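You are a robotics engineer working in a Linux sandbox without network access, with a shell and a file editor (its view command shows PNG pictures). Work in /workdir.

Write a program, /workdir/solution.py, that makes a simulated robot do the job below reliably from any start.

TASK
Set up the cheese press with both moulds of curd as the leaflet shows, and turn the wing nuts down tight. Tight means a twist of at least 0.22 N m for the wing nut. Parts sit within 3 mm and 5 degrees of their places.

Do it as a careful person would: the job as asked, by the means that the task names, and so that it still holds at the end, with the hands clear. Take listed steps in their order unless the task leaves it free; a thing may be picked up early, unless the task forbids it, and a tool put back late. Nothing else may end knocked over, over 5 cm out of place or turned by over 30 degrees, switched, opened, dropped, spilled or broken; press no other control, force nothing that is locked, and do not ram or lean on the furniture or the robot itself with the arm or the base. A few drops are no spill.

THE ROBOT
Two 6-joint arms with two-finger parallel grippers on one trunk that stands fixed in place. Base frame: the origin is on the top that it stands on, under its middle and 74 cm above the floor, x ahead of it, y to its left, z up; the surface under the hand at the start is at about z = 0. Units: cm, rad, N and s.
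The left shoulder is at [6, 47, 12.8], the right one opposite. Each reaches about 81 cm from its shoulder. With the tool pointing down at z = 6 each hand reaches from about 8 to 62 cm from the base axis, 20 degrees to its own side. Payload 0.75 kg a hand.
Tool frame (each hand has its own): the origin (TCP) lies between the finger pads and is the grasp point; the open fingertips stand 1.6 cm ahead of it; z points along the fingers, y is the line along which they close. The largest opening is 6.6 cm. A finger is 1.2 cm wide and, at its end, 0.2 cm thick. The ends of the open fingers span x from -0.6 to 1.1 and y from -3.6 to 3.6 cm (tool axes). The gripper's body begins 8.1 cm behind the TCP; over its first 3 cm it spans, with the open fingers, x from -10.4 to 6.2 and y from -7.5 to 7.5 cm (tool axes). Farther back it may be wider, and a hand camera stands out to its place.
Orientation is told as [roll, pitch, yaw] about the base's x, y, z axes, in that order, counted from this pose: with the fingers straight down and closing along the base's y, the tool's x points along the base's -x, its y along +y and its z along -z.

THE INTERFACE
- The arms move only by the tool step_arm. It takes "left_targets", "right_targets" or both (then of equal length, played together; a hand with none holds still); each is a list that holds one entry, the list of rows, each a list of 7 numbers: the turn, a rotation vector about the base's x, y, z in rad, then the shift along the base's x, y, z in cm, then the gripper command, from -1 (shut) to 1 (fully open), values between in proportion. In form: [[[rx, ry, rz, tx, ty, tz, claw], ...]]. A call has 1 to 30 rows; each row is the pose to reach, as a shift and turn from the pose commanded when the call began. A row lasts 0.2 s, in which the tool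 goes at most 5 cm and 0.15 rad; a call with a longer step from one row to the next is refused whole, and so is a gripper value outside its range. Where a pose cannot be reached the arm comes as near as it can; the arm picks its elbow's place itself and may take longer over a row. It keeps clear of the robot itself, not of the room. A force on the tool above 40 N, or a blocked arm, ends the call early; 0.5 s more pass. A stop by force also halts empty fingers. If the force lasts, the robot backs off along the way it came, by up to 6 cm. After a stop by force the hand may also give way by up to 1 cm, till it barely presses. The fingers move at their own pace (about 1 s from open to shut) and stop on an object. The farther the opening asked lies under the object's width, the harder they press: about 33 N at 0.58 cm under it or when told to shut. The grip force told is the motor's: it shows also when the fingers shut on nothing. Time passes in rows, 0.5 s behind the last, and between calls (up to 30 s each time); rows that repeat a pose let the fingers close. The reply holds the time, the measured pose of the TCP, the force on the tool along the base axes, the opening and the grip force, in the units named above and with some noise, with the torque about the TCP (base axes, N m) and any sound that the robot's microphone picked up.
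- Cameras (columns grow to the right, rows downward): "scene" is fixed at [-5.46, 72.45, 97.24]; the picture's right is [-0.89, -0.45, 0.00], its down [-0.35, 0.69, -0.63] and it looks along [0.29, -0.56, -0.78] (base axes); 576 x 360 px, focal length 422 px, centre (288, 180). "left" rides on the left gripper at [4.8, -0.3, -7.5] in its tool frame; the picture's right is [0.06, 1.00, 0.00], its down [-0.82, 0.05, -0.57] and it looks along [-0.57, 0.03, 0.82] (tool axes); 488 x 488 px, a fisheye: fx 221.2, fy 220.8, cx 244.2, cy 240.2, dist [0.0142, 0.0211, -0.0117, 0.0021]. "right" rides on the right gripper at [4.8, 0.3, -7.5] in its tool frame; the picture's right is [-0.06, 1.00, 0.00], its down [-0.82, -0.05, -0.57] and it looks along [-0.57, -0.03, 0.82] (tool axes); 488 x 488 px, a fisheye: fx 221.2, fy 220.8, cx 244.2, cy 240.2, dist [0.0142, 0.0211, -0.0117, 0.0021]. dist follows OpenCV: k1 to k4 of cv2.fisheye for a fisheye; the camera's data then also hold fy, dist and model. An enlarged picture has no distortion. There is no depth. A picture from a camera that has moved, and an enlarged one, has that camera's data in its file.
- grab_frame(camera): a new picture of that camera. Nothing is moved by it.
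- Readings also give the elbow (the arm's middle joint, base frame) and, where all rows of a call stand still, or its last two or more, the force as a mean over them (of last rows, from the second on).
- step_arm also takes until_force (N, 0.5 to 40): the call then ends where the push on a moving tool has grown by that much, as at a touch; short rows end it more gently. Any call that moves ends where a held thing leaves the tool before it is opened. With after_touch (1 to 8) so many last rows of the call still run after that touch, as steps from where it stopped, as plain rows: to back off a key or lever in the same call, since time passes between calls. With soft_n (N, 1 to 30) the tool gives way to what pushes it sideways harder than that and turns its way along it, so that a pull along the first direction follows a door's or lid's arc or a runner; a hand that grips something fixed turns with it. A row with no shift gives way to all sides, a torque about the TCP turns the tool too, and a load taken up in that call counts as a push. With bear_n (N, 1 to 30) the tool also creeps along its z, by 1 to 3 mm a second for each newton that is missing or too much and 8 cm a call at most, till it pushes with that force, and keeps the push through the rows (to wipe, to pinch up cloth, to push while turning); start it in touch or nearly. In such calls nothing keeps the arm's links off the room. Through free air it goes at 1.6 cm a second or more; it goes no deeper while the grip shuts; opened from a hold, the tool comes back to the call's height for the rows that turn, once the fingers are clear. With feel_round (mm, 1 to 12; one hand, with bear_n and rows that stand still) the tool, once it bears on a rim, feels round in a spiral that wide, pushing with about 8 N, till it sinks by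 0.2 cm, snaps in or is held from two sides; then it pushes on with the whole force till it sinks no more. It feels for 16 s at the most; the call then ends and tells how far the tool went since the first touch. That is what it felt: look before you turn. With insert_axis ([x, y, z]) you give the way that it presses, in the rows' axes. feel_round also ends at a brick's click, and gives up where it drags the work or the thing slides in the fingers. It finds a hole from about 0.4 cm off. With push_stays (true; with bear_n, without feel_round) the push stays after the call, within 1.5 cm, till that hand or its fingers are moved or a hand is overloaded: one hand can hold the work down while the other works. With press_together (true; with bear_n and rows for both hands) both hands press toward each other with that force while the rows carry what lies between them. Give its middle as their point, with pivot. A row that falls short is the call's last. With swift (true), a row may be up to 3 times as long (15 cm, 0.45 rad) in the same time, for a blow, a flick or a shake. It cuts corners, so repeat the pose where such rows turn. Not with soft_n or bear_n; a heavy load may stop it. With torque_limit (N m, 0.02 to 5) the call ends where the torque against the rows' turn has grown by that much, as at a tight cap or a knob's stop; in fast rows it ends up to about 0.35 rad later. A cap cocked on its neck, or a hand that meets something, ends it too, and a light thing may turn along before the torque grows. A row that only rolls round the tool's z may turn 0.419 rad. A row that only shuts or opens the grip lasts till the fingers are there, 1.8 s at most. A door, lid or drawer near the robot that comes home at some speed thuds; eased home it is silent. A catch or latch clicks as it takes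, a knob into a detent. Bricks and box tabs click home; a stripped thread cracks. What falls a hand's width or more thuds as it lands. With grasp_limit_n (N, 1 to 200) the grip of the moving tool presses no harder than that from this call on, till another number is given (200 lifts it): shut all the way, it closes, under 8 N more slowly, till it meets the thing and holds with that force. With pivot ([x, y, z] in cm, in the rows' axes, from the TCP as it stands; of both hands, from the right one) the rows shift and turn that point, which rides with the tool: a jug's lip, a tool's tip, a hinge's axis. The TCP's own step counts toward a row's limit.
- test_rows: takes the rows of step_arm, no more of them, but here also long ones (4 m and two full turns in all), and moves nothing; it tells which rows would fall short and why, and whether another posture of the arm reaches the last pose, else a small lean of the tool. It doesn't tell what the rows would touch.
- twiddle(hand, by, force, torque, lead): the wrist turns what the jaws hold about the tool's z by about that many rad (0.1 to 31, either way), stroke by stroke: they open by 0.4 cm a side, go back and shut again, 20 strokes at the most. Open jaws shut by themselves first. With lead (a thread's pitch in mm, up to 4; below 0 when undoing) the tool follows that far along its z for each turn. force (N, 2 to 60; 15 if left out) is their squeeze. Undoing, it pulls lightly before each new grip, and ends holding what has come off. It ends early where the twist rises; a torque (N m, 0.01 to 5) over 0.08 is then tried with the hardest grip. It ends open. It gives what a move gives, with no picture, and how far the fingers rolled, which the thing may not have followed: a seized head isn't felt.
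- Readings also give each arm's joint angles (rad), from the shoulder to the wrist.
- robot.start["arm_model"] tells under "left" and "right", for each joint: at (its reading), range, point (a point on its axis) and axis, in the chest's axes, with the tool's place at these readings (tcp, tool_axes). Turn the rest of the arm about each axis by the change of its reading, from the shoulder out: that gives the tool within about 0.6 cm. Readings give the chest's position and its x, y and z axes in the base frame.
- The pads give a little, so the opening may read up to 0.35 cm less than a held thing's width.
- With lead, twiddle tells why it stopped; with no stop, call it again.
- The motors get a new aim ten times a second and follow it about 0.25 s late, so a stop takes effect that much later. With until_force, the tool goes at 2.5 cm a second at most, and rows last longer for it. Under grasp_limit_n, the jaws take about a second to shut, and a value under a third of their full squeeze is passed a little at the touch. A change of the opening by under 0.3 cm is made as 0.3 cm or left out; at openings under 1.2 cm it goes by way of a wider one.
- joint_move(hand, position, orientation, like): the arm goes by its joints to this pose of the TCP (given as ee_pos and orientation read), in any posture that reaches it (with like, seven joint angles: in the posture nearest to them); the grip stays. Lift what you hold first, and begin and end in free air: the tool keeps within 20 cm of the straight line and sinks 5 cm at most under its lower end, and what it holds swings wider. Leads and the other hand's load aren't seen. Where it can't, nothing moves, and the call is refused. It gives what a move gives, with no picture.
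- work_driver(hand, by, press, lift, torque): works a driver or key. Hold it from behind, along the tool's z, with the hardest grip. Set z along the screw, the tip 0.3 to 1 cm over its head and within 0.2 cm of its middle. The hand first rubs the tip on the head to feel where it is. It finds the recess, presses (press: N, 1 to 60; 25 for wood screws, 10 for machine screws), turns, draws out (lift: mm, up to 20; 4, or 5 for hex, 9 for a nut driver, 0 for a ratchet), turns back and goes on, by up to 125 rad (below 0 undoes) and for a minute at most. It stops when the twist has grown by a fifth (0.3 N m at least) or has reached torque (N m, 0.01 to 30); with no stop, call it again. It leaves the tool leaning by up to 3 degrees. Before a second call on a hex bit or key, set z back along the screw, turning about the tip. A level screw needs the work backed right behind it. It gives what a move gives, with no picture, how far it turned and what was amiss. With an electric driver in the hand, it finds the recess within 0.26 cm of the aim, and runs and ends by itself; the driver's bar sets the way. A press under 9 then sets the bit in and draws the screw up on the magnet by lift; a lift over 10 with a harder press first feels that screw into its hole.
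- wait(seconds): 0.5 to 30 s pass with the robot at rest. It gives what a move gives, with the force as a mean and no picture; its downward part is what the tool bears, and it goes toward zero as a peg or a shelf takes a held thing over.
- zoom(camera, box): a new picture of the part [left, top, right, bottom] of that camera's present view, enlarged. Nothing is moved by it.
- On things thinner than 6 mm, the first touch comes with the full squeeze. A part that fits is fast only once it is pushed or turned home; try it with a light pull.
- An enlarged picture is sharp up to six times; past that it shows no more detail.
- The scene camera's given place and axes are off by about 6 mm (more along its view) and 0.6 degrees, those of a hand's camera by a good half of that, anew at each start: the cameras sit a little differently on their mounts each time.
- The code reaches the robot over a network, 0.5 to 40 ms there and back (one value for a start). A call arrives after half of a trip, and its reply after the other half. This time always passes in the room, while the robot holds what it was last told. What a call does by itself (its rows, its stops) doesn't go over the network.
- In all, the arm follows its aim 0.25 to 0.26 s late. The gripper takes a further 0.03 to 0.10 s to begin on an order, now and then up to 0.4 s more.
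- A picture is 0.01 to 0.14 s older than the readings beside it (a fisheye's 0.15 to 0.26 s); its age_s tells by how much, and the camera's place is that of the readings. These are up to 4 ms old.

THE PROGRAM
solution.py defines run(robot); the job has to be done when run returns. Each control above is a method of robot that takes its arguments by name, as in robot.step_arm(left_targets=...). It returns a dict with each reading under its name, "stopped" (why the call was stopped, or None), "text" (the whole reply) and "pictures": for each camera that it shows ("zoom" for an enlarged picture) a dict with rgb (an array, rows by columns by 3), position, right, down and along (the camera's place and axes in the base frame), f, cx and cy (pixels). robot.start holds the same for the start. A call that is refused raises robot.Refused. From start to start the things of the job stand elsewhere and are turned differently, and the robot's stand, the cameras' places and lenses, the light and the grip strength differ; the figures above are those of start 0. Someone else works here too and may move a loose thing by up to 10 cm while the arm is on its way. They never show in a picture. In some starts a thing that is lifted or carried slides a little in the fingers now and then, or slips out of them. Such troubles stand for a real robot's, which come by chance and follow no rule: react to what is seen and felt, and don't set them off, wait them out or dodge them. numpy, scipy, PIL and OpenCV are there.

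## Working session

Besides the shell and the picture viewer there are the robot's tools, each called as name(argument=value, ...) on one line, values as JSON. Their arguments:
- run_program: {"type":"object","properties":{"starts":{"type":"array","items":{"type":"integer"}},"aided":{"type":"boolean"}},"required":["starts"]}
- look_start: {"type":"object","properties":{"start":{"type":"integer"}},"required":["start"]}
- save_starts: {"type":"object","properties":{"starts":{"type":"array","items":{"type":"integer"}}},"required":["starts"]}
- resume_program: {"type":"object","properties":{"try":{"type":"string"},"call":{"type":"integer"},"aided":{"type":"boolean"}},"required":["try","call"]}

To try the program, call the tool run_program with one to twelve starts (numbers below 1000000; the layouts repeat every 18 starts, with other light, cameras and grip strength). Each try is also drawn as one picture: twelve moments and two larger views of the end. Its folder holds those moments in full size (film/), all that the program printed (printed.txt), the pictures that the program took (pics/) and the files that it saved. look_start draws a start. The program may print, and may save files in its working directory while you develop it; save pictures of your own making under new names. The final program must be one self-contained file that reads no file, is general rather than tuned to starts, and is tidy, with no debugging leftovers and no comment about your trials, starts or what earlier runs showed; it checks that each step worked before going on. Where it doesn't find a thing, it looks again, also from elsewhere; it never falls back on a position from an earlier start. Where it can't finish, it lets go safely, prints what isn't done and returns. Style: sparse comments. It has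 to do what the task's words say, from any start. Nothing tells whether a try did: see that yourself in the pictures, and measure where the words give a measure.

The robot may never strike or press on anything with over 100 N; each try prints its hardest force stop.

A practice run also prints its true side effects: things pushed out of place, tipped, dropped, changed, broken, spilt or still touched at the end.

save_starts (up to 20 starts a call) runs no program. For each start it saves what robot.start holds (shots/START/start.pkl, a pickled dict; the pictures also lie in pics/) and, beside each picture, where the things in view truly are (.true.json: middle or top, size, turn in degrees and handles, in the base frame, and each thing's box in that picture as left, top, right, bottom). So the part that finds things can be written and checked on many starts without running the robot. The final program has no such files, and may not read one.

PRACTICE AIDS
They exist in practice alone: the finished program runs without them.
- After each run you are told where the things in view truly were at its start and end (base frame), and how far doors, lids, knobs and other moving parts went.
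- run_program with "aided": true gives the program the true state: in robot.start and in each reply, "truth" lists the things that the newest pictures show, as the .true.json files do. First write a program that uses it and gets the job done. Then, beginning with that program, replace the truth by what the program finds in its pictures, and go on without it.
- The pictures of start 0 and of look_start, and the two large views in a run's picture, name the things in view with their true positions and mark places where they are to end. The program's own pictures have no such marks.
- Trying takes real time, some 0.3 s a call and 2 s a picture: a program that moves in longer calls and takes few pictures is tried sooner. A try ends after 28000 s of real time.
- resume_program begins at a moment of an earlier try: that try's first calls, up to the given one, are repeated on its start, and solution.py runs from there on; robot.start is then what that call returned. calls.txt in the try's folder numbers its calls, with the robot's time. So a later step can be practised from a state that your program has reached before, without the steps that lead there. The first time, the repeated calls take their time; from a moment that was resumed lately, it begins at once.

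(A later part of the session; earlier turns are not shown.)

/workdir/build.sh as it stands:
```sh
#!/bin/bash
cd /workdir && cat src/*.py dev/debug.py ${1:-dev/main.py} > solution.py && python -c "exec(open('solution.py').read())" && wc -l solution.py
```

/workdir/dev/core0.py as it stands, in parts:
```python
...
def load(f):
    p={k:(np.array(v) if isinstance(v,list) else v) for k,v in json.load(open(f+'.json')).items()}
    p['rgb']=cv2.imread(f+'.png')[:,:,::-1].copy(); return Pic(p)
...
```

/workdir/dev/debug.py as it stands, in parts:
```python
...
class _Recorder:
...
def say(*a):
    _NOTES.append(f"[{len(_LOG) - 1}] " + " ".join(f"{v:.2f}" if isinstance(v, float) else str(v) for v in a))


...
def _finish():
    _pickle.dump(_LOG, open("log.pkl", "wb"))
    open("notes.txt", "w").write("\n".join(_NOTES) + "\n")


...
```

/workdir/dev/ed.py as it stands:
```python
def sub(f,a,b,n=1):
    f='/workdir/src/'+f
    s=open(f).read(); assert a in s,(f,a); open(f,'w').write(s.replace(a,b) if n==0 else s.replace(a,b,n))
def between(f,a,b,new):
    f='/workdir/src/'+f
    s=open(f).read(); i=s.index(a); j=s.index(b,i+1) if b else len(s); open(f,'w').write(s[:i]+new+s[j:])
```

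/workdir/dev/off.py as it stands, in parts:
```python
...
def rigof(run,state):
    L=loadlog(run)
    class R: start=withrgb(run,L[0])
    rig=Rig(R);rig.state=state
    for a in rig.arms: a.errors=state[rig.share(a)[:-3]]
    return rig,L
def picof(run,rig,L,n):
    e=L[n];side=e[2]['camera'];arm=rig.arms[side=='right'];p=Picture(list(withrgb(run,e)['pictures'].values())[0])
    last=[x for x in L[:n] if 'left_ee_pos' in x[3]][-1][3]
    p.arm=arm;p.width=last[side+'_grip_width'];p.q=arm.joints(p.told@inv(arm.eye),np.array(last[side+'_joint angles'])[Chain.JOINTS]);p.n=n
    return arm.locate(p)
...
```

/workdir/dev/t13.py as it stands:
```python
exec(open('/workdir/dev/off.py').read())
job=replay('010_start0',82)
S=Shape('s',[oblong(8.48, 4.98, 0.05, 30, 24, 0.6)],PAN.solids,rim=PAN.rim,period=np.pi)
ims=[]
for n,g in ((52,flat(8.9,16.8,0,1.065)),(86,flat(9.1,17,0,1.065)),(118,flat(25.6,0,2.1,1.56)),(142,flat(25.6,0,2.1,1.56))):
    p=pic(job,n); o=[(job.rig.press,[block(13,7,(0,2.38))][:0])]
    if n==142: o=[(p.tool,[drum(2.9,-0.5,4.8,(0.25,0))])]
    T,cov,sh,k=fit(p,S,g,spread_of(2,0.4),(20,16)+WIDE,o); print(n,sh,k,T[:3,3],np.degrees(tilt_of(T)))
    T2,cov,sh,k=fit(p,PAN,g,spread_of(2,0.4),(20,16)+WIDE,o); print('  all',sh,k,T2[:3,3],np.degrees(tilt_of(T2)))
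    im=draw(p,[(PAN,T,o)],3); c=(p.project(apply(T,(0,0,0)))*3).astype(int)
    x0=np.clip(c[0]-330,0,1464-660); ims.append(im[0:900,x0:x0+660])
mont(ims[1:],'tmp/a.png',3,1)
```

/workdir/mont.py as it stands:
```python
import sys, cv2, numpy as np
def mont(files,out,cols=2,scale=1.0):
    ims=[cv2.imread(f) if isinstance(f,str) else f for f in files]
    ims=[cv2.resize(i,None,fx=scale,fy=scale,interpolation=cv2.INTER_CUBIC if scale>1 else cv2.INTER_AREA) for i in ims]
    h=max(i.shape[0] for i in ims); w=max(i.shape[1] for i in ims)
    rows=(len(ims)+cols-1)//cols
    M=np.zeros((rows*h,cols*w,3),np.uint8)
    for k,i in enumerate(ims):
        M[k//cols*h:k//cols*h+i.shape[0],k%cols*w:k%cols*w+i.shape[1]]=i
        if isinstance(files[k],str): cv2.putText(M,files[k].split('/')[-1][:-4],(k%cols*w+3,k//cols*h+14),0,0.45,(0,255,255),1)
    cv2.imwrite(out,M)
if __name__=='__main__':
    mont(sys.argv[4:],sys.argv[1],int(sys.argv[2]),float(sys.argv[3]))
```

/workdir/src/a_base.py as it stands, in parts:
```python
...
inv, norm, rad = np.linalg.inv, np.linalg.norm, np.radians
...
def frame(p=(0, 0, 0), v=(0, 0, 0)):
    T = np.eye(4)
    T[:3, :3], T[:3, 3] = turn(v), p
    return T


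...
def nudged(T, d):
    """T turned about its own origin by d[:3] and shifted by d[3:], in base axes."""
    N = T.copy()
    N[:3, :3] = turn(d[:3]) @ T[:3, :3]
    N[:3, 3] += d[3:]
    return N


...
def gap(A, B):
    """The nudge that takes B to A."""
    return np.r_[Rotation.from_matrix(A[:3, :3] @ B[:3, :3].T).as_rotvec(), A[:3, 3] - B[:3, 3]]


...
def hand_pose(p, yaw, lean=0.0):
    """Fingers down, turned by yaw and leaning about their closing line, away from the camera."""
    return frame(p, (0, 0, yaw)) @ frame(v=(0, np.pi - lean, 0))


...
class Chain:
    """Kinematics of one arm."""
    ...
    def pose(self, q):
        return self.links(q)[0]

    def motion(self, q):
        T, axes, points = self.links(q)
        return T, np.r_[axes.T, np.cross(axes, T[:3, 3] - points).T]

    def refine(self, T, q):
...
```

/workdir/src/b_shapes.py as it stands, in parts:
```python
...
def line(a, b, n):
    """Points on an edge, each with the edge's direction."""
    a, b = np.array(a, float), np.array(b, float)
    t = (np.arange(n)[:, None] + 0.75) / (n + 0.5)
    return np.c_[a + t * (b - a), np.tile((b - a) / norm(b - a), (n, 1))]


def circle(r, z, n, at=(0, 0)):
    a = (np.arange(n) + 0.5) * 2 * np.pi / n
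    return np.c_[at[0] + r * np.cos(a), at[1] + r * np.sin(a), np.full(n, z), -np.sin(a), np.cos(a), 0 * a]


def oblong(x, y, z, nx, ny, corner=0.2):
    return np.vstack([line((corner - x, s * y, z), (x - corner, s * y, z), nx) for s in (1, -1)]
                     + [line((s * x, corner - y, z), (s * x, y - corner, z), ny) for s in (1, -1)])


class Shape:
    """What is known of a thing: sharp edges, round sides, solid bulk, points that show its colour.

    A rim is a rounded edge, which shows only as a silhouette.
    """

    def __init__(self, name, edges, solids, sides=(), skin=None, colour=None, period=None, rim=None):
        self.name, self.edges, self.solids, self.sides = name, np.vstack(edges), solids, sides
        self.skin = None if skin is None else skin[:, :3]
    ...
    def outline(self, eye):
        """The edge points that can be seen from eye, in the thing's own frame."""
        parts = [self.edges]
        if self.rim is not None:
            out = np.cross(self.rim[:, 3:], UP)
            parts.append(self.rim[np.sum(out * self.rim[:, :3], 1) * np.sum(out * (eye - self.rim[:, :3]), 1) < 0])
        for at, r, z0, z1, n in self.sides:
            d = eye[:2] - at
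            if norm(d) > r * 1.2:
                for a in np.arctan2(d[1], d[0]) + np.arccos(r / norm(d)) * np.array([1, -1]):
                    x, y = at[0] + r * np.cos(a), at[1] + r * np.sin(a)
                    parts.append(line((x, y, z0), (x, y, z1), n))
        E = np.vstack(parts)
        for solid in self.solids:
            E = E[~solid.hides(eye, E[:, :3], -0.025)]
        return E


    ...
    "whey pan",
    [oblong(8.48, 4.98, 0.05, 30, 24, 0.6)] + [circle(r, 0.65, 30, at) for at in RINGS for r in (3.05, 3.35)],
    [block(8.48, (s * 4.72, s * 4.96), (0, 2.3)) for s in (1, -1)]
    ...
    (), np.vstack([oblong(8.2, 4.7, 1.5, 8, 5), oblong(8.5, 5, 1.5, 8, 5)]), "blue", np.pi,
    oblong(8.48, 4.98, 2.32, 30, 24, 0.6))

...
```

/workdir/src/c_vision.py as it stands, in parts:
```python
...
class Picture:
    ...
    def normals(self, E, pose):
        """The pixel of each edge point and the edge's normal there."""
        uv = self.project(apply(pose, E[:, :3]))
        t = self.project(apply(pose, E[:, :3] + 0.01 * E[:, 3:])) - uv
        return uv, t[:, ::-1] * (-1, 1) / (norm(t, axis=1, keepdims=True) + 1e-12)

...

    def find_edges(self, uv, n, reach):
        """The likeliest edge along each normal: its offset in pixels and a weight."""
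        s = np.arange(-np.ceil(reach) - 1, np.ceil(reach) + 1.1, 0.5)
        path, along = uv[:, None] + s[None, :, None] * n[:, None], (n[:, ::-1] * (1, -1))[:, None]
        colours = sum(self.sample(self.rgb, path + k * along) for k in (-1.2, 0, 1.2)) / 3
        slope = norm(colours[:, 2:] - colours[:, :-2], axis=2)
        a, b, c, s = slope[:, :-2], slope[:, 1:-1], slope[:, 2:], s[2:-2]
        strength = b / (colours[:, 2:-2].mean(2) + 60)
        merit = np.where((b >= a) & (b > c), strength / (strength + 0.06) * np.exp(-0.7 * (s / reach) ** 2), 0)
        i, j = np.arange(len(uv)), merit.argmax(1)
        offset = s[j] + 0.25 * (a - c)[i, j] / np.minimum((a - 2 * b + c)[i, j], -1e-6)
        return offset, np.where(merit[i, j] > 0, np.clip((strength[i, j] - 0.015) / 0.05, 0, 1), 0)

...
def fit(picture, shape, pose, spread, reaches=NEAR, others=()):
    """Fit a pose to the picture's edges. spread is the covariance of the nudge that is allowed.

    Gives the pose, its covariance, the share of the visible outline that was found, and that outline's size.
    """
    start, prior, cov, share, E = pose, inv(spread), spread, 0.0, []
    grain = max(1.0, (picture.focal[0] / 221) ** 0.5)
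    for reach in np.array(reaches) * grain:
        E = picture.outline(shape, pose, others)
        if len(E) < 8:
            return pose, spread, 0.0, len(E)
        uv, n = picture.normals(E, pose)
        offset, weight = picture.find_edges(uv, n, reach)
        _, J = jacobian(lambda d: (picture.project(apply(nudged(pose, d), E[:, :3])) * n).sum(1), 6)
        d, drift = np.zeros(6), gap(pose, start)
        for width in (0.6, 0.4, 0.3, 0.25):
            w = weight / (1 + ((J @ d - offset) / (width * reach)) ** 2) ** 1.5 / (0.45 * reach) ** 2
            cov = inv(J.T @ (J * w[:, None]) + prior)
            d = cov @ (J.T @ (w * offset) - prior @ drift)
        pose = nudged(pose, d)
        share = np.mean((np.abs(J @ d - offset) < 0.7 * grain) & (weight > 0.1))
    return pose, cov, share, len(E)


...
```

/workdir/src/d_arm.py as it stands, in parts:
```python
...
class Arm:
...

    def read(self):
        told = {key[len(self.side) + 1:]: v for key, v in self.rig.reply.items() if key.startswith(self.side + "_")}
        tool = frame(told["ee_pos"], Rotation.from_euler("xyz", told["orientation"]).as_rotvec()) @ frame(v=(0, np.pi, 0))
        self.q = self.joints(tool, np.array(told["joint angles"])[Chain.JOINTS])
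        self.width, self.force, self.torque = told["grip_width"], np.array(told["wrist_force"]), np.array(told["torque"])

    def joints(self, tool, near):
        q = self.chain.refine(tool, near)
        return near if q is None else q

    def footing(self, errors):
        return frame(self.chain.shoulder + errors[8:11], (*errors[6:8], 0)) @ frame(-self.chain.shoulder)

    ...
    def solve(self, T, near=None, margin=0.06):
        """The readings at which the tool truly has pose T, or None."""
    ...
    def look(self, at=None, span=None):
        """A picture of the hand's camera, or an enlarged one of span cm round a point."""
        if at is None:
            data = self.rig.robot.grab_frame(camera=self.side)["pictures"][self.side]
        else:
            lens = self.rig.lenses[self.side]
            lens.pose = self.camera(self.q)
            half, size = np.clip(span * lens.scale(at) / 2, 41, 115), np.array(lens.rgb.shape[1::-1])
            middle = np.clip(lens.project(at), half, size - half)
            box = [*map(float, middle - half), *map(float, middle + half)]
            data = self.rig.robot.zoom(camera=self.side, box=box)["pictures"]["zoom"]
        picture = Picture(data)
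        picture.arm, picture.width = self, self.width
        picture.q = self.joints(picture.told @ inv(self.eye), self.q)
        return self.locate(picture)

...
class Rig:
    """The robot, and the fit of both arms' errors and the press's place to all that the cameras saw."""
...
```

View /workdir/tmp/a.png

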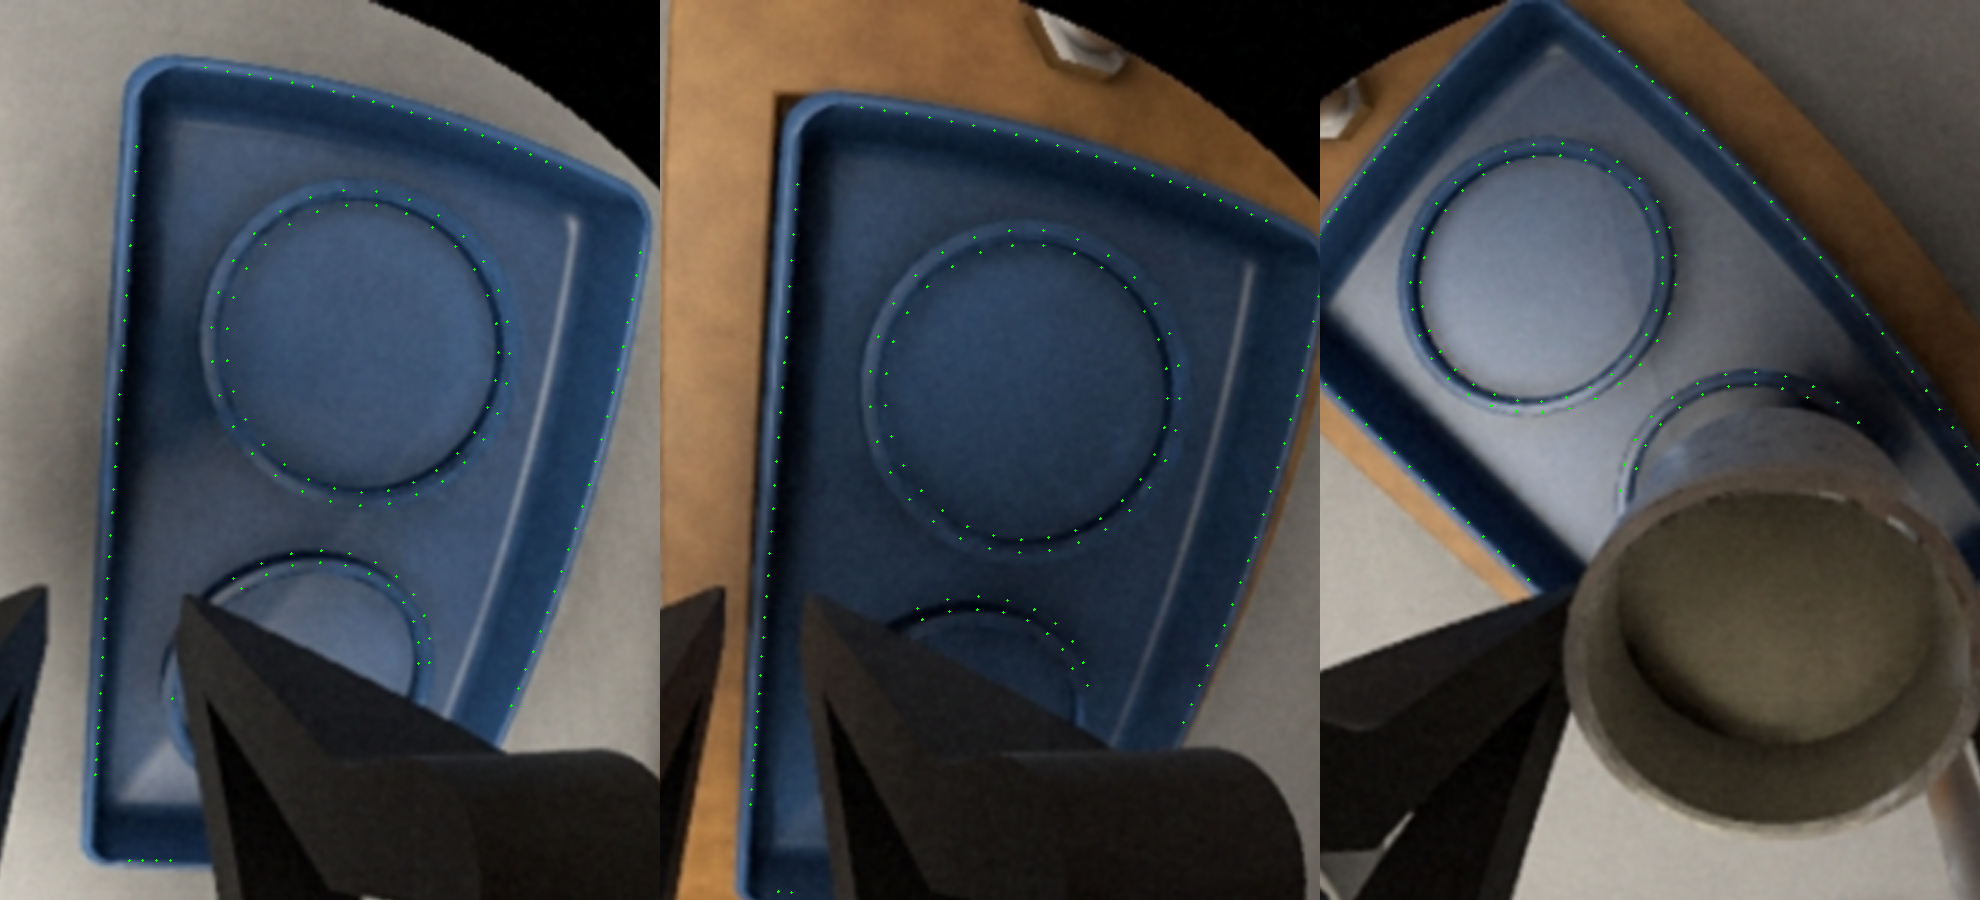

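```bash
cd /workdir && python - <<'E'
exec(open('/workdir/dev/ed.py').read())
sub('b_shapes.py','''    """Points on an edge, each with the edge's direction."""''','''    """Points on an edge, each with the edge's direction and whether it is told by hue alone."""''')
sub('b_shapes.py','np.tile((b - a) / norm(b - a), (n, 1))]','np.tile((b - a) / norm(b - a), (n, 1)), np.zeros(n)]')
sub('b_shapes.py','np.cos(a), 0 * a]','np.cos(a), 0 * a, 0 * a]')
sub('b_shapes.py','''class Shape:''','''def by_hue(edge):
    return edge + (0, 0, 0, 0, 0, 0, 1)


class Shape:''')
sub('b_shapes.py','self.rim[:, 3:]','self.rim[:, 3:6]')
sub('b_shapes.py','[oblong(8.48, 4.98, 0.05, 30, 24, 0.6)]','[by_hue(oblong(8.48, 4.98, 0.05, 30, 24, 0.6))]')
sub('b_shapes.py','    oblong(8.48, 4.98, 2.32, 30, 24, 0.6))','    by_hue(oblong(8.48, 4.98, 2.32, 30, 24, 0.6)))')
sub('c_vision.py','0.01 * E[:, 3:]','0.01 * E[:, 3:6]',0)
sub('c_vision.py','def find_edges(self, uv, n, reach):','def find_edges(self, uv, n, reach, hue):')
sub('c_vision.py','''        slope = norm(''','''        colours[hue] = 150 * (colours[hue] + 30) / (colours[hue].mean(2, keepdims=True) + 30)
        slope = norm(''')
sub('c_vision.py','picture.find_edges(uv, n, reach)','picture.find_edges(uv, n, reach, E[:, 6] > 0)')
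E
sed -i 's/S=Shape(.s.,\[oblong(8.48, 4.98, 0.05, 30, 24, 0.6)\]/S=Shape("s",[by_hue(oblong(8.48, 4.98, 0.05, 30, 24, 0.6))]/' dev/t13.py; python dev/t13.py
```

```text
ended End('83 step_arm')
52 1.0 108 [ 9.02 16.82 -0.63] 1.2311948976354707
  all 0.8771929824561403 228 [ 8.98 16.83 -0.68] 1.467608038574047
86 0.9509803921568627 102 [ 9.03 17.14 -0.05] 0.4459036274660432
  all 0.7540106951871658 187 [ 9.05 17.14 -0.07] 0.7022765768580738
118 1.0 103 [25.41  0.1   2.31] 1.573963404555303
  all 0.7346938775510204 147 [25.41  0.1   2.32] 1.5260664436339957
142 1.0 64 [25.5  -0.04  2.11] 2.1082839247239322
  all 0.8082191780821918 146 [25.5  -0.02  2.12] 2.113618196995243
```

View /workdir/tmp/a.png

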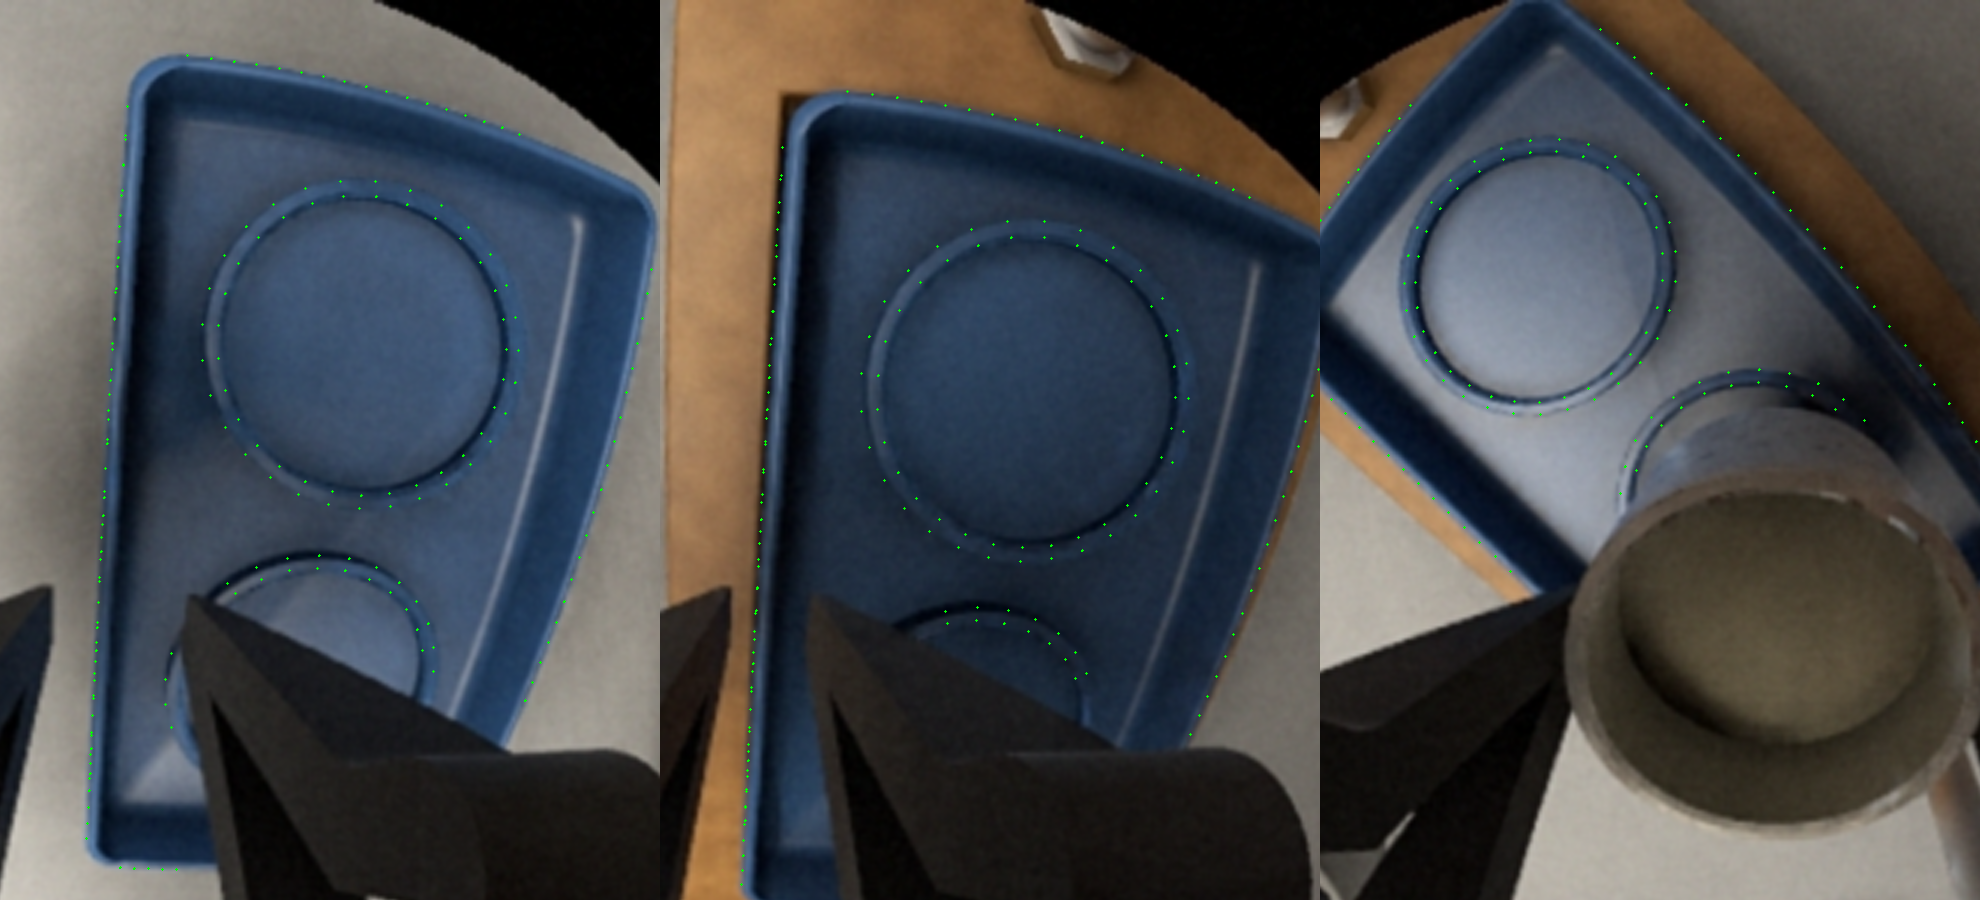

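```bash
cd /workdir && cat > dev/t14.py <<'E'
exec(open('/workdir/dev/off.py').read())
def track(run,side):
    rig,L=rigof(run,np.zeros(37)); arm=rig.arms[side=='right']
    q=arm.q.copy(); C=frame(arm.chain.pose(q)[:3,3],(0,np.pi,0)); qa=arm.chain.refine(C,q); out=[]
    for n,name,k,r in L[1:]:
        if side+'_ee_pos' not in r: continue
        rig.reply=r; arm.read()
        if side+'_targets' in k:
            C=nudged(C,np.array(k[side+'_targets'][0][-1][:6])); new=arm.chain.refine(C,arm.q)
            out.append((n,len(k[side+'_targets'][0]),new-qa,arm.q-q,new-arm.q,arm.q.copy(),r['time_s'])); qa=new
        q=arm.q.copy()
    return out
if __name__=='__main__':
  np.set_printoptions(precision=1)
  for o in track(sys.argv[1],sys.argv[2]):
    if int(sys.argv[3])<=o[0]<=int(sys.argv[4]): print(o[0],o[1],'cmd',' '.join('%6.1f'%x for x in o[2]*1e3),' got',' '.join('%6.1f'%x for x in o[3]*1e3),' lag',' '.join('%5.1f'%x for x in o[4]*1e3))
E
python dev/t14.py 010_start0 left 26 33;  python dev/t14.py 010_start0 left 84 156
```

```text
26 16 cmd 1388.9 1104.4 -1212.7  -29.5  122.6 1379.8  got 1381.6 1088.3 -1168.2  -23.5  106.6 1366.7  lag   0.9   8.8 -29.6  -4.5  -1.4   6.4
28 3 cmd  -20.1  -23.9  -25.9  -19.5  -20.4  -25.2  got  -13.2    9.9  -74.9  -19.7    5.8  -18.5  lag  -5.9 -25.0  19.4  -4.3 -27.5  -0.2
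29 3 cmd  -20.2  -24.9  -24.1  -19.2  -21.2  -24.8  got  -20.4   -8.4  -23.4  -23.6  -20.0  -26.7  lag  -5.7 -41.4  18.6   0.2 -28.7   1.7
30 3 cmd   40.9   46.2   54.0   37.7   40.1   50.7  got   32.5   17.5   53.8   35.2   26.8   51.1  lag   2.7 -12.7  18.8   2.7 -15.5   1.3
31 3 cmd  -40.6  -48.0  -51.8  -38.5  -40.2  -50.4  got  -36.2  -17.9  -54.5  -28.8  -24.9  -46.3  lag  -1.7 -42.8  21.5  -7.0 -30.8  -2.8
32 3 cmd   40.9   46.3   53.6   37.7   40.3   50.6  got   39.7   19.4   47.4   26.7   35.1   45.9  lag  -0.5 -15.9  27.7   3.9 -25.5   1.9
33 3 cmd  -40.6  -48.3  -50.8  -38.2  -40.8  -50.4  got  -38.4  -15.8  -52.7  -31.8  -32.6  -49.6  lag  -2.7 -48.4  29.5  -2.5 -33.8   1.2
84 21 cmd  750.7  161.1 -141.7    9.3   42.5 -1331.5  got  743.7  153.7 -127.4   10.3   35.8 -1325.6  lag   3.0   6.8  -8.0   1.0 -17.8  -8.1
85 2 cmd   26.2   58.8   54.3  -25.0 -139.7   27.3  got   25.3   54.2   41.0  -19.5 -135.6   15.9  lag   3.9  11.4   5.2  -4.5 -21.9   3.4
87 3 cmd  -24.0   21.7   61.1   13.0  -94.6  -21.6  got  -11.0   16.1   66.6    4.3  -97.2   -8.1  lag  -9.0  17.0  -0.4   4.2 -19.3 -10.1
88 2 cmd   -7.9   10.4   -0.1    0.2  -13.6   -9.5  got   -7.8   12.9   -1.3    0.8   -6.9   -4.9  lag  -9.0  14.4   0.9   3.6 -26.1 -14.7
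89 2 cmd    0.0   26.5   -0.1    0.0  -16.7   -5.3  got   -0.6   29.6    0.8   -0.9  -18.5   -9.3  lag  -8.4  11.3  -0.1   4.5 -24.2 -10.7
90 2 cmd    0.0   16.1   21.7    0.0  -44.7    3.7  got   -1.4   11.2   18.5    0.6  -44.8   -2.5  lag  -7.0  16.3   3.1   3.9 -24.1  -4.5
91 3 cmd   -0.0   -0.0    0.0    0.0   -0.0   -0.0  got    1.6    0.9   -0.8   -2.4    0.9    7.3  lag  -8.6  15.4   3.9   6.3 -25.0 -11.8
92 3 cmd   -1.0  -79.8  -29.0   -3.2   85.5    1.4  got   -1.1  -63.3   -8.6    0.5   74.3   -1.8  lag  -8.5  -1.1 -16.5   2.6 -13.7  -8.6
94 7 cmd   -6.2 -235.9 -421.3   -6.2  645.8   -1.5  got  -12.7 -220.2 -433.4   -5.9  646.8   -5.8  lag  -1.9 -16.8  -4.5   2.3 -14.7  -4.2
95 9 cmd -720.1  -96.4   91.3   -3.2   10.2   20.4  got -723.5  -99.3   69.0   -0.5   21.4   11.4  lag   1.5 -14.0  17.8  -0.4 -25.9   4.8
96 3 cmd   -4.7   30.2   19.9    7.1  -11.0  169.7  got   -1.3   16.0   29.5    5.5  -18.0  170.2  lag  -1.9   0.2   8.2   1.2 -18.9   4.3
97 10 cmd  390.4  869.1 -1099.3   25.2  246.2   -8.4  got  388.1  874.8 -1083.2   23.8  239.3    0.7  lag   0.4  -5.5  -7.9   2.6 -12.0  -4.7
98 6 cmd    1.7   14.8  410.9   -3.1 -447.9  -17.7  got    0.8   10.0  404.0   -1.0 -447.5  -21.1  lag   1.3  -0.7  -1.0   0.6 -12.4  -1.3
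101 3 cmd   -9.1    2.9   76.8   16.2 -106.6  -26.6  got   -3.6    5.6   73.6   14.4 -102.5  -22.2  lag  -4.2  -3.4   2.2   2.4 -16.5  -5.7
102 2 cmd   -0.0    5.9    0.2   -9.7   -0.0   -0.2  got    0.7    0.4    8.1   -9.4   -9.3    1.1  lag  -4.9   2.1  -5.6   2.1  -7.1  -6.9
103 2 cmd    0.1    6.9    0.4    7.0  -14.1    0.1  got   -0.9    9.8   -0.6    5.7   -5.0   -5.6  lag  -4.0  -0.9  -4.6   3.3 -16.3  -1.2
104 2 cmd    0.1   -0.0   -0.0   -0.1   -0.0    4.8  got   -0.3    3.6    0.7    3.2   -3.7    2.1  lag  -3.7  -4.5  -5.3  -0.0 -12.5   1.5
105 2 cmd   -0.1  -29.2   -1.1   -5.9   10.3   -0.1  got    0.6   -3.2   -2.1   -6.6    7.3    3.9  lag  -4.4 -30.4  -4.4   0.7  -9.5  -2.6
106 2 cmd   -0.0    0.0    0.0    6.8   -0.0   -4.4  got   -0.7   -0.5    0.4    1.7    1.9   -1.2  lag  -3.6 -29.9  -4.8   5.9 -11.4  -5.7
107 2 cmd    0.0    0.1    0.1    2.8   -9.4    0.0  got   -0.2   -0.5    0.2    9.4   -3.7   -6.1  lag  -3.5 -29.3  -4.9  -0.8 -17.1   0.4
108 2 cmd    0.0   -0.0   -0.0   -8.3    0.0    4.5  got   -0.3   -0.7   -1.0   -5.4   -5.3    1.2  lag  -3.1 -28.6  -3.9  -3.7 -11.8   3.7
109 2 cmd    0.0   -0.1   -0.1   -0.1   11.6    3.1  got    0.9   -3.5    2.4   -5.8    4.2    4.6  lag  -4.0 -25.2  -6.4   2.0  -4.5   2.2
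110 2 cmd    0.1   -0.0   -0.0    6.5   -0.0    3.8  got   -0.9   -0.0    0.3    2.7    4.7    0.5  lag  -3.0 -25.2  -6.7   5.9  -9.2   5.5
111 2 cmd    2.2   22.2    8.1    2.4  -15.6   -6.1  got    0.2    0.6    2.2    3.5  -12.8    3.6  lag  -1.1  -3.5  -0.8   4.7 -12.0  -4.2
112 2 cmd    0.2    5.5    4.5    0.7  -10.6   -0.3  got   -0.3    2.8    6.0    1.8  -12.5   -1.4  lag  -0.6  -0.8  -2.3   3.6 -10.0  -3.2
113 2 cmd    0.1    3.7    6.3    0.7  -12.7   -1.4  got    0.4    3.9    3.2   -1.0   -9.8    1.8  lag  -0.8  -0.9   0.8   5.3 -12.9  -6.4
114 2 cmd    0.2    3.8    4.2    0.7   -9.9   -0.3  got    0.6    2.6   -2.0    0.4   -1.6    0.3  lag  -1.3   0.3   7.0   5.7 -21.2  -7.0
115 2 cmd    0.1   -2.3   -7.4   -0.2    6.2    8.5  got   -0.3    0.2    3.9    3.5   -7.7    2.5  lag  -1.0  -2.3  -4.3   1.9  -7.3  -1.0
116 3 cmd    0.0   -0.0    0.0   -0.0   -0.0    0.0  got    0.4   -1.0    2.3   -2.0   -2.0    1.0  lag  -1.4  -1.3  -6.6   3.9  -5.3  -2.0
117 4 cmd   -2.4  -64.0  -54.5   -8.0   90.3    5.0  got   -1.0  -40.0  -48.5   -8.6   96.9    2.8  lag  -2.7 -25.3 -12.6   4.5 -11.9   0.2
119 3 cmd   -0.0    0.0   -0.0   -0.0    0.0    0.0  got   -0.0   -5.5   -1.3    0.3   -4.8    1.5  lag  -2.7 -19.8 -11.3   4.1  -7.1  -1.4
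120 3 cmd   -2.8  -45.8 -140.2   -8.1  181.5    7.7  got   -1.0  -37.6 -142.3    0.2  183.8    6.5  lag  -4.5 -28.0  -9.2  -4.1  -9.4  -0.1
121 8 cmd -443.6  140.9 -187.2  -31.2  108.3 -101.6  got -445.4  108.9 -177.9  -34.2  109.6  -99.3  lag  -2.8   4.0 -18.5  -1.2 -10.7  -2.4
122 3 cmd    4.0   17.4  127.9   -0.3 -154.1   -0.8  got    0.6   14.8  122.7   -1.3 -157.3   -3.6  lag   0.7   6.6 -13.4  -0.2  -7.4   0.4
125 3 cmd    3.7   19.9   37.0    0.6  -50.3    6.2  got    0.6   18.3   47.6   -0.9  -59.3    1.1  lag   3.8   8.2 -23.9   1.3   1.6   5.5
126 2 cmd    0.1    0.1    0.2    9.8  -13.5    2.6  got   -0.6    5.1   -0.3    6.7   -2.3    2.5  lag   4.5   3.2 -23.5   4.3  -9.7   5.6
127 2 cmd    0.0  -28.6   -1.5   -0.1    0.2    0.1  got   -0.2    0.0   -3.8    0.5   -2.7    1.5  lag   4.7 -25.3 -21.2   3.8  -6.7   4.1
128 2 cmd   -0.1   -2.9   -0.4    0.3   13.0   -5.4  got    0.1   -3.5   -1.5    2.0   10.5   -1.6  lag   4.5 -24.7 -20.1   2.0  -4.2   0.3
129 2 cmd   -0.0    0.0    0.1   -7.2   -7.5   -0.3  got    0.4    0.2   -3.2   -0.7   -0.4   -1.4  lag   4.0 -24.9 -16.8  -4.5 -11.3   1.4
130 2 cmd   -0.0   44.2    2.9   -3.5   -6.1   -0.2  got    0.5   14.9    1.8   -6.4  -14.2    1.9  lag   3.6   4.4 -15.6  -1.5  -3.2  -0.7
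131 2 cmd    0.0   -0.9   31.8   -0.1  -39.4    0.0  got   -0.2    3.4   22.1   -0.4  -33.5   -1.6  lag   3.8   0.1  -5.9  -1.2  -9.0   0.9
132 2 cmd    0.0   18.8    0.9    8.0   -0.3    0.1  got    0.9   15.3    2.2    5.9   -2.3    0.8  lag   2.9   3.6  -7.1   0.9  -7.0   0.2
133 2 cmd   -0.0   -0.0    0.0  -10.2    0.0   -0.2  got    0.3    1.5    2.4   -7.8   -3.9    0.4  lag   2.5   2.1  -9.6  -1.4  -3.1  -0.4
134 2 cmd    0.0  -30.8   -1.5    7.7    3.5    0.2  got   -0.1   -4.3   -1.5    3.0    3.9   -0.6  lag   2.6 -24.4  -9.5   3.2  -3.5   0.5
135 3 cmd   -0.0    0.0   -0.0    0.0    0.0   -0.0  got    0.7   -1.5    2.1    2.1    2.2    2.3  lag   1.9 -22.9 -11.6   1.1  -5.7  -1.8
136 3 cmd   -0.5  -21.1  -35.4   -0.5   57.3    1.6  got    0.1  -15.8  -23.6   -0.6   51.5    1.4  lag   1.3 -28.2 -23.5   1.3   0.1  -1.5
138 3 cmd   -1.6  -32.3 -146.2   -0.6  178.5    4.6  got   -0.3  -33.2 -148.1   -0.8  183.5    0.8  lag  -0.0 -27.4 -21.6   1.5  -4.8   2.3
139 13 cmd  389.5  165.9 -241.6   10.6   86.4 -721.6  got  385.5  135.6 -236.8   12.4   86.7 -712.0  lag   4.0   2.8 -26.4  -0.3  -5.2  -7.3
140 2 cmd   11.9  -31.0   71.4  -20.4  -78.7    4.0  got   13.2   -1.0   48.4  -21.2  -72.6   -2.9  lag   2.7 -27.1  -3.4   0.4 -11.3  -0.4
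144 3 cmd   -6.0  -14.5  114.6   18.9 -105.2   -7.5  got   -0.4  -12.0  120.0   14.1 -112.2   -6.4  lag  -3.0 -29.7  -8.8   5.2  -4.3  -1.5
145 2 cmd    0.0   -0.0   -0.0  -12.0    0.0    5.9  got   -0.1   -2.3    4.0   -2.8    1.7    2.2  lag  -2.9 -27.4 -12.8  -4.0  -6.0   2.1
146 2 cmd    0.0    0.1    0.2   -3.2  -14.5    2.9  got   -0.0    2.6   -6.1   -3.8   -9.1    0.7  lag  -2.8 -29.9  -6.4  -3.4 -11.3   4.3
147 2 cmd    0.0   -0.1   -0.2   -0.1   15.6    2.4  got    0.3   -1.3    2.4   -3.8    7.1    3.8  lag  -3.1 -28.6  -9.1   0.3  -2.8   2.9
148 2 cmd    0.0   -0.0   -0.0    7.9   -0.0    0.2  got    0.3   -0.8    0.8    0.9   -0.7    3.1  lag  -3.4 -27.8  -9.9   7.3  -2.1  -0.1
149 2 cmd   -0.0   35.3    3.3    2.2  -16.6   -3.9  got   -0.3    7.8    0.7    5.5   -6.7    0.2  lag  -3.1  -0.3  -7.3   4.1 -12.1  -4.1
150 2 cmd   -0.1    0.0   -0.0   -7.6    0.0   -4.5  got   -0.4    0.9   -2.0    0.1    1.8   -8.3  lag  -2.7  -1.2  -5.4  -3.7 -13.8  -0.3
151 2 cmd    0.0   -0.0   -0.0   -0.1   -0.0    3.1  got   -0.2    0.2   -0.3    0.0    0.2   -0.2  lag  -2.5  -1.4  -5.1  -3.8 -13.9   2.9
152 2 cmd    0.0   -0.0   -0.0   -0.1   -0.0    3.1  got    0.1    0.4   -0.8   -0.0    0.3    0.1  lag  -2.6  -1.8  -4.3  -3.8 -14.3   6.0
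153 2 cmd    0.0   -0.0   -0.0   -0.1   -0.0    3.2  got   -0.2    0.2   -0.3    0.0    0.2   -0.2  lag  -2.4  -2.0  -4.0  -3.9 -14.4   9.3
154 2 cmd    0.0   -0.0   -0.0   -0.1   -0.0    3.2  got    0.3    2.1   -3.9   -0.1    1.1    8.4  lag  -2.6  -4.1  -0.1  -3.9 -15.5   4.1
155 2 cmd   -0.1   -0.0   -0.2    0.2   14.1   -5.2  got   -0.2    0.2   -0.3    0.0    0.2   -0.2  lag  -2.5  -4.3   0.1  -3.7  -1.5  -1.0
156 2 cmd   -0.0   -0.0   -0.0    0.1    4.5   -5.2  got    0.1   -1.3    2.2   -1.4    8.1   -6.6  lag  -2.7  -3.1  -2.2  -2.2  -5.2   0.4
```

```bash
cd /workdir && python - <<'E'
exec(open('/workdir/dev/off.py').read())
np.set_printoptions(precision=1)
rig,L=rigof('010_start0',np.zeros(37)); arm=rig.arms[0]
pj=None
for n,name,k,r in L[143:158]:
    if 'left_ee_pos' not in r: continue
    rig.reply=r; arm.read(); j=np.array(r['left_joint angles'])[Chain.JOINTS]
    print(n,r['time_s'],r['left_ee_pos'],r['left_orientation'],r['left_joint angles'],(arm.q-j)*1e3)
print(L[146][2]); print(L[146][3]['text'][:600])
E
```

```text
144 179.0 [24.58, -3.96, 8.35] [-0.024, -0.086, -2.307] [1.189, 0.71, 0.0, 0.974, 0.087, 1.442, -1.131] [-0.   1.  -0.4  1.  -0.2  0.5]
145 179.9 [24.59, -3.83, 8.35] [-0.026, -0.082, -2.305] [1.189, 0.71, 0.0, 0.976, 0.086, 1.445, -1.129] [-0.1 -1.3  1.6 -0.8 -1.5  0.8]
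146 180.8 [24.78, -4.09, 8.39] [-0.013, -0.084, -2.305] [1.189, 0.709, 0.0, 0.976, 0.08, 1.431, -1.127] [-0.1  2.3 -4.6  1.3  3.4 -0.5]
147 181.7 [24.76, -3.89, 8.38] [-0.019, -0.077, -2.302] [1.189, 0.709, 0.0, 0.976, 0.079, 1.442, -1.124] [ 0.2  1.  -2.1 -1.5 -0.5  0.4]
148 182.6 [24.73, -3.9, 8.4] [-0.019, -0.078, -2.299] [1.189, 0.709, 0.0, 0.976, 0.079, 1.442, -1.121] [ 0.5  0.2 -1.3 -0.6 -1.2  0.5]
149 183.5 [24.68, -4.01, 7.97] [-0.023, -0.082, -2.297] [1.189, 0.717, 0.0, 0.976, 0.084, 1.433, -1.121] [ 0.1 -0.  -0.6 -0.2  1.1  0.7]
150 184.4 [24.7, -4.01, 7.98] [-0.023, -0.082, -2.305] [1.189, 0.717, 0.0, 0.972, 0.084, 1.436, -1.129] [-0.3  0.9  1.4 -0.1 -0.1  0.4]
151 185.4 [24.71, -4.01, 7.98] [-0.023, -0.082, -2.305] [1.189, 0.719, 0.0, 0.972, 0.084, 1.436, -1.129] [-0.4 -1.   1.1 -0.1  0.   0.2]
152 186.3 [24.71, -4.02, 7.98] [-0.023, -0.082, -2.305] [1.189, 0.719, 0.0, 0.97, 0.084, 1.438, -1.129] [-0.4 -0.5  2.3 -0.1 -1.6  0.3]
153 187.2 [24.72, -4.02, 7.98] [-0.023, -0.082, -2.305] [1.189, 0.719, 0.0, 0.97, 0.084, 1.438, -1.129] [-0.5 -0.4  2.  -0.1 -1.5  0.1]
154 188.1 [24.73, -4.08, 7.98] [-0.023, -0.082, -2.297] [1.189, 0.721, 0.0, 0.969, 0.084, 1.436, -1.121] [-0.2 -0.2 -0.9 -0.2  1.6  0.6]
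155 189.0 [24.74, -4.08, 7.98] [-0.023, -0.082, -2.297] [1.189, 0.721, 0.0, 0.969, 0.084, 1.436, -1.121] [-0.4 -0.1 -1.2 -0.2  1.7  0.4]
156 189.9 [24.68, -3.88, 7.98] [-0.03, -0.077, -2.304] [1.189, 0.719, 0.0, 0.969, 0.082, 1.447, -1.127] [-0.3  0.7  1.   0.4 -1.1 -0.2]
157 190.8 [24.76, -4.05, 7.95] [-0.019, -0.084, -2.302] [1.189, 0.717, 0.0, 0.976, 0.084, 1.431, -1.127] [-1.  -0.6  1.   0.  -2.   0.4]
{'left_targets': [[[-0.011737760843160675, -0.008131139516738379, 0.0037317852773802386, 0.16627960081537907, -0.23826508331089258, 0.003960499691594066, -1.0], [-0.011737760843160675, -0.008131139516738379, 0.0037317852773802386, 0.16627960081537907, -0.23826508331089258, 0.003960499691594066, -1.0]]]}
time_s: 180.8
left_ee_pos: [24.78, -4.09, 8.39]
left_orientation: [-0.013, -0.084, -2.305]
left_wrist_force: [0.5, -2.3, -1.9]
left_torque: [-0.01, 0.03, -0.08]
left_grip_width: 5.74
left_finger_force: 18.9
left_joint angles: [1.189, 0.709, 0.0, 0.976, 0.08, 1.431, -1.127]
left_elbow: [15.0, 24.7, 31.7]
right_ee_pos: [20.44, -49.78, 27.87]
right_orientation: [0.047, 0.024, 0.016]
right_wrist_force: [-0.2, 0.7, -0.5]
right_torque: [0.02, -0.02, 0.0]
right_grip_width: 6.61
right_finger_force: 0.1
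right_joint angles: [-0.244, -0.658, 0.0, 1.97, 0.04, 1.864, -0.25]
right_elbow: [-7.2, -43.71, 40.1
```

```bash
cd /workdir && python - <<'E'
exec(open('/workdir/dev/off.py').read())
np.set_printoptions(precision=2)
for run in ('010_start0','007_start111','008_start120'):
  rig,L=rigof(run,np.zeros(37))
  for arm in rig.arms:
    D=[]
    for n,name,k,r in L[1:]:
        if arm.side+'_targets' not in k: continue
        rig.reply=r; arm.read(); j=np.array(r[arm.side+'_joint angles'])[Chain.JOINTS]; D.append((arm.q-j)*1e3)
    print(run,arm.side,np.mean(D,0),np.std(D,0),np.abs(D).max(0))
E
python - <<'E'
exec(open('/workdir/dev/ed.py').read())
between('d_arm.py','    def read(self):','    def footing','''    def read(self):
        told = {key[len(self.side) + 1:]: v for key, v in self.rig.reply.items() if key.startswith(self.side + "_")}
        tool = frame(told["ee_pos"], Rotation.from_euler("xyz", told["orientation"]).as_rotvec()) @ frame(v=(0, np.pi, 0))
        angles = np.array(told["joint angles"])[Chain.JOINTS]
        pose, J = self.chain.motion(angles)
        weights = 1 / np.r_[[0.001] * 3, [0.007] * 3]
        J, miss = J * weights[:, None], gap(tool, pose) * weights
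        self.q = angles + np.linalg.solve(J.T @ J + np.eye(6) / 0.0008 ** 2, J.T @ miss)
        self.width, self.force, self.torque = told["grip_width"], np.array(told["wrist_force"]), np.array(told["torque"])

''')
sub('d_arm.py','''        picture.q = self.joints(picture.told @ inv(self.eye), self.q)
''','''        picture.q = self.chain.refine(picture.told @ inv(self.eye), self.q)
        if picture.q is None:
            picture.q = self.q
''')
E
sed -i 's/p.q=arm.joints(/p.q=arm.chain.refine(/' dev/off.py
cat > dev/c3.py <<'E'


def run(robot):
    robot = _Recorder(robot)
    try:
        rig = Rig(robot); out = []
        for arm in rig.arms:
            s = arm.sign
            for p in ((25, s * 2, 20), (25, s * 25, 12)):
                robot.joint_move(hand=arm.side, position=[20, s * 44, 28], orientation=[0, 0, 0])
                rig.reply = robot.joint_move(hand=arm.side, position=list(p), orientation=[0, 0, 0]); arm.read()
                C = hand_pose(p, 0); qa = arm.chain.refine(C, arm.q)
                say(arm.side, rig.reply[arm.side + '_ee_pos'], rig.reply[arm.side + '_orientation'], (qa - arm.q) * 1e3)
                steps = [3] * 12 + [0] * 2 + [-3] * 14 + [0] * 2 + [10, 10, 10, 10, 0, -10, -10, -10, -10, -10, 0, 0]
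                for d in steps:
                    qa = qa + d * 1e-3 * np.array([1, 1.5, -1, 1, 1, 1])
                    N = arm.chain.pose(qa); row = [*map(float, gap(N, C)), 1.0]; C = N
                    rig.reply = robot.step_arm(**{arm.side + '_targets': [[row] * 2]}); arm.read()
                    out.append((arm.side, p, d, qa, arm.q))
            robot.joint_move(hand=arm.side, position=[20, s * 44, 28], orientation=[0, 0, 0])
        _pickle.dump(out, open('o.pkl', 'wb'))
    finally:
        _finish()
E
./build.sh dev/c3.py
```

```text
010_start0 left [-0.16  0.08 -0.01  0.05 -0.14 -0.02] [0.69 0.91 1.66 0.84 1.37 0.98] [1.89 2.82 4.66 2.16 3.4  3.71]
010_start0 right [-0.02  0.21 -0.32 -0.21  0.09 -0.23] [0.89 1.08 1.6  0.87 1.38 0.83] [1.74 2.95 3.94 1.49 3.15 1.6 ]
007_start111 left [-0.22  0.87 -2.67  0.1   1.34 -0.28] [0.75 0.99 2.07 0.82 1.76 1.01] [1.81 2.8  6.9  1.54 5.21 1.86]
007_start111 right [-0.25  0.48 -1.55  0.16  1.33  0.14] [0.82 1.23 1.85 0.68 1.59 1.17] [2.28 2.46 6.44 1.52 4.2  3.02]
008_start120 left [-0.03  0.58 -1.1   0.03  0.73  0.23] [1.22 0.93 1.56 0.65 1.32 0.94] [2.89 2.25 5.26 1.31 3.85 2.21]
008_start120 right [-0.18 -0.39  0.41  0.17 -0.23 -0.42] [0.76 0.58 0.94 0.57 0.94 0.99] [1.74 1.66 2.16 1.21 2.22 2.34]
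1401 solution.py
```

run_program(starts=[6], aided=true)

```text
start 6: the program ran to its end; ended at 175 s after 178 calls; force stops 0; side effects: none; picture: runs/011_start6/film.png
truly, at the start (base frame, cm): whey pan middle [16.2, 25.2, 1.2], turned -111.0 degrees; press bar middle [46.3, -26.9, 1.0], turned -111.0 degrees; cheese mould middle [42.9, 15.9, 2.6], turned -99.0 degrees; follower middle [34.7, 38.6, 2.0], turned -80.0 degrees; press spring middle [11.6, -13.0, 1.5], turned -94.0 degrees; spring collar middle [10.7, -23.9, 0.5], turned -77.0 degrees; cheese mould middle [33.9, 24.5, 2.6], turned -84.0 degrees; follower middle [28.6, 47.0, 2.0], turned -114.0 degrees; press spring middle [17.6, -15.0, 1.5], turned -56.0 degrees; spring collar middle [17.7, -29.8, 0.5], turned -116.0 degrees; wing nut middle [18.9, -36.8, 1.3], turned -109.0 degrees; wing nut middle [26.1, -41.5, 1.3], turned -87.0 degrees; leaflet middle [63.4, 26.5, 13.3], turned -90.0 degrees; water jug middle [68.0, -50.0, 10.5], turned -75.0 degrees
truly, at the end (base frame, cm): whey pan middle [16.2, 25.2, 1.2], turned -111.0 degrees; press bar middle [46.3, -26.9, 1.0], turned -111.0 degrees; cheese mould middle [42.9, 15.9, 2.6], turned -99.0 degrees; follower middle [34.7, 38.6, 2.0], turned -80.0 degrees; press spring middle [11.6, -13.0, 1.5], turned -94.0 degrees; spring collar middle [10.7, -23.9, 0.5], turned -77.0 degrees; cheese mould middle [33.9, 24.5, 2.6], turned -84.0 degrees; follower middle [28.6, 47.0, 2.0], turned -114.0 degrees; press spring middle [17.6, -15.0, 1.5], turned -56.0 degrees; spring collar middle [17.7, -29.8, 0.5], turned -116.0 degrees; wing nut middle [18.9, -36.8, 1.3], turned -109.0 degrees; wing nut middle [26.1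, -41.5, 1.3], turned -87.0 degrees
```

```bash
cd /workdir && cat runs/011_start6/notes.txt && python - <<'E'
import pickle,numpy as np,cv2
o=pickle.load(open('/workdir/runs/011_start6/o.pkl','rb'))
W=np.full((4*230,6*310,3),255,np.uint8)
for i in range(4):
    part=o[i*42:(i+1)*42]; lag=np.array([x[3]-x[4] for x in part])*1e3
    for j in range(6):
        ox,oy=j*310+10,i*230+115
        for v in range(-40,41,10):
            cv2.line(W,(ox,oy-int(v*2.7)),(ox+290,oy-int(v*2.7)),(0,0,0) if v==0 else (210,210,210),1)
        for k,x in enumerate(part):
            cv2.circle(W,(ox+k*7,oy-int(lag[k,j]*2.7)),2,(0,0,255) if x[2]>0 else (255,0,0) if x[2]<0 else (0,150,0),-1)
cv2.imwrite('/workdir/tmp/a.png',W)
E
```

```text
[2] left [24.95, 2.3, 19.04] [0.026, 0.012, -0.004] [  1.87  -8.35 -18.69  -1.03  -1.69   5.09]
[46] left [25.08, 25.19, 11.95] [0.004, 0.001, -0.002] [ 5.62 -0.52 -1.2   1.17 -2.67  7.32]
[91] right [24.94, -2.36, 19.08] [-0.026, 0.012, 0.004] [  2.19  -7.   -19.6   -1.06  -3.12   6.45]
[135] right [25.11, -25.21, 11.93] [-0.003, 0.004, 0.0] [ 8.16 -1.59 -0.79 -0.93 -3.01  7.76]
```

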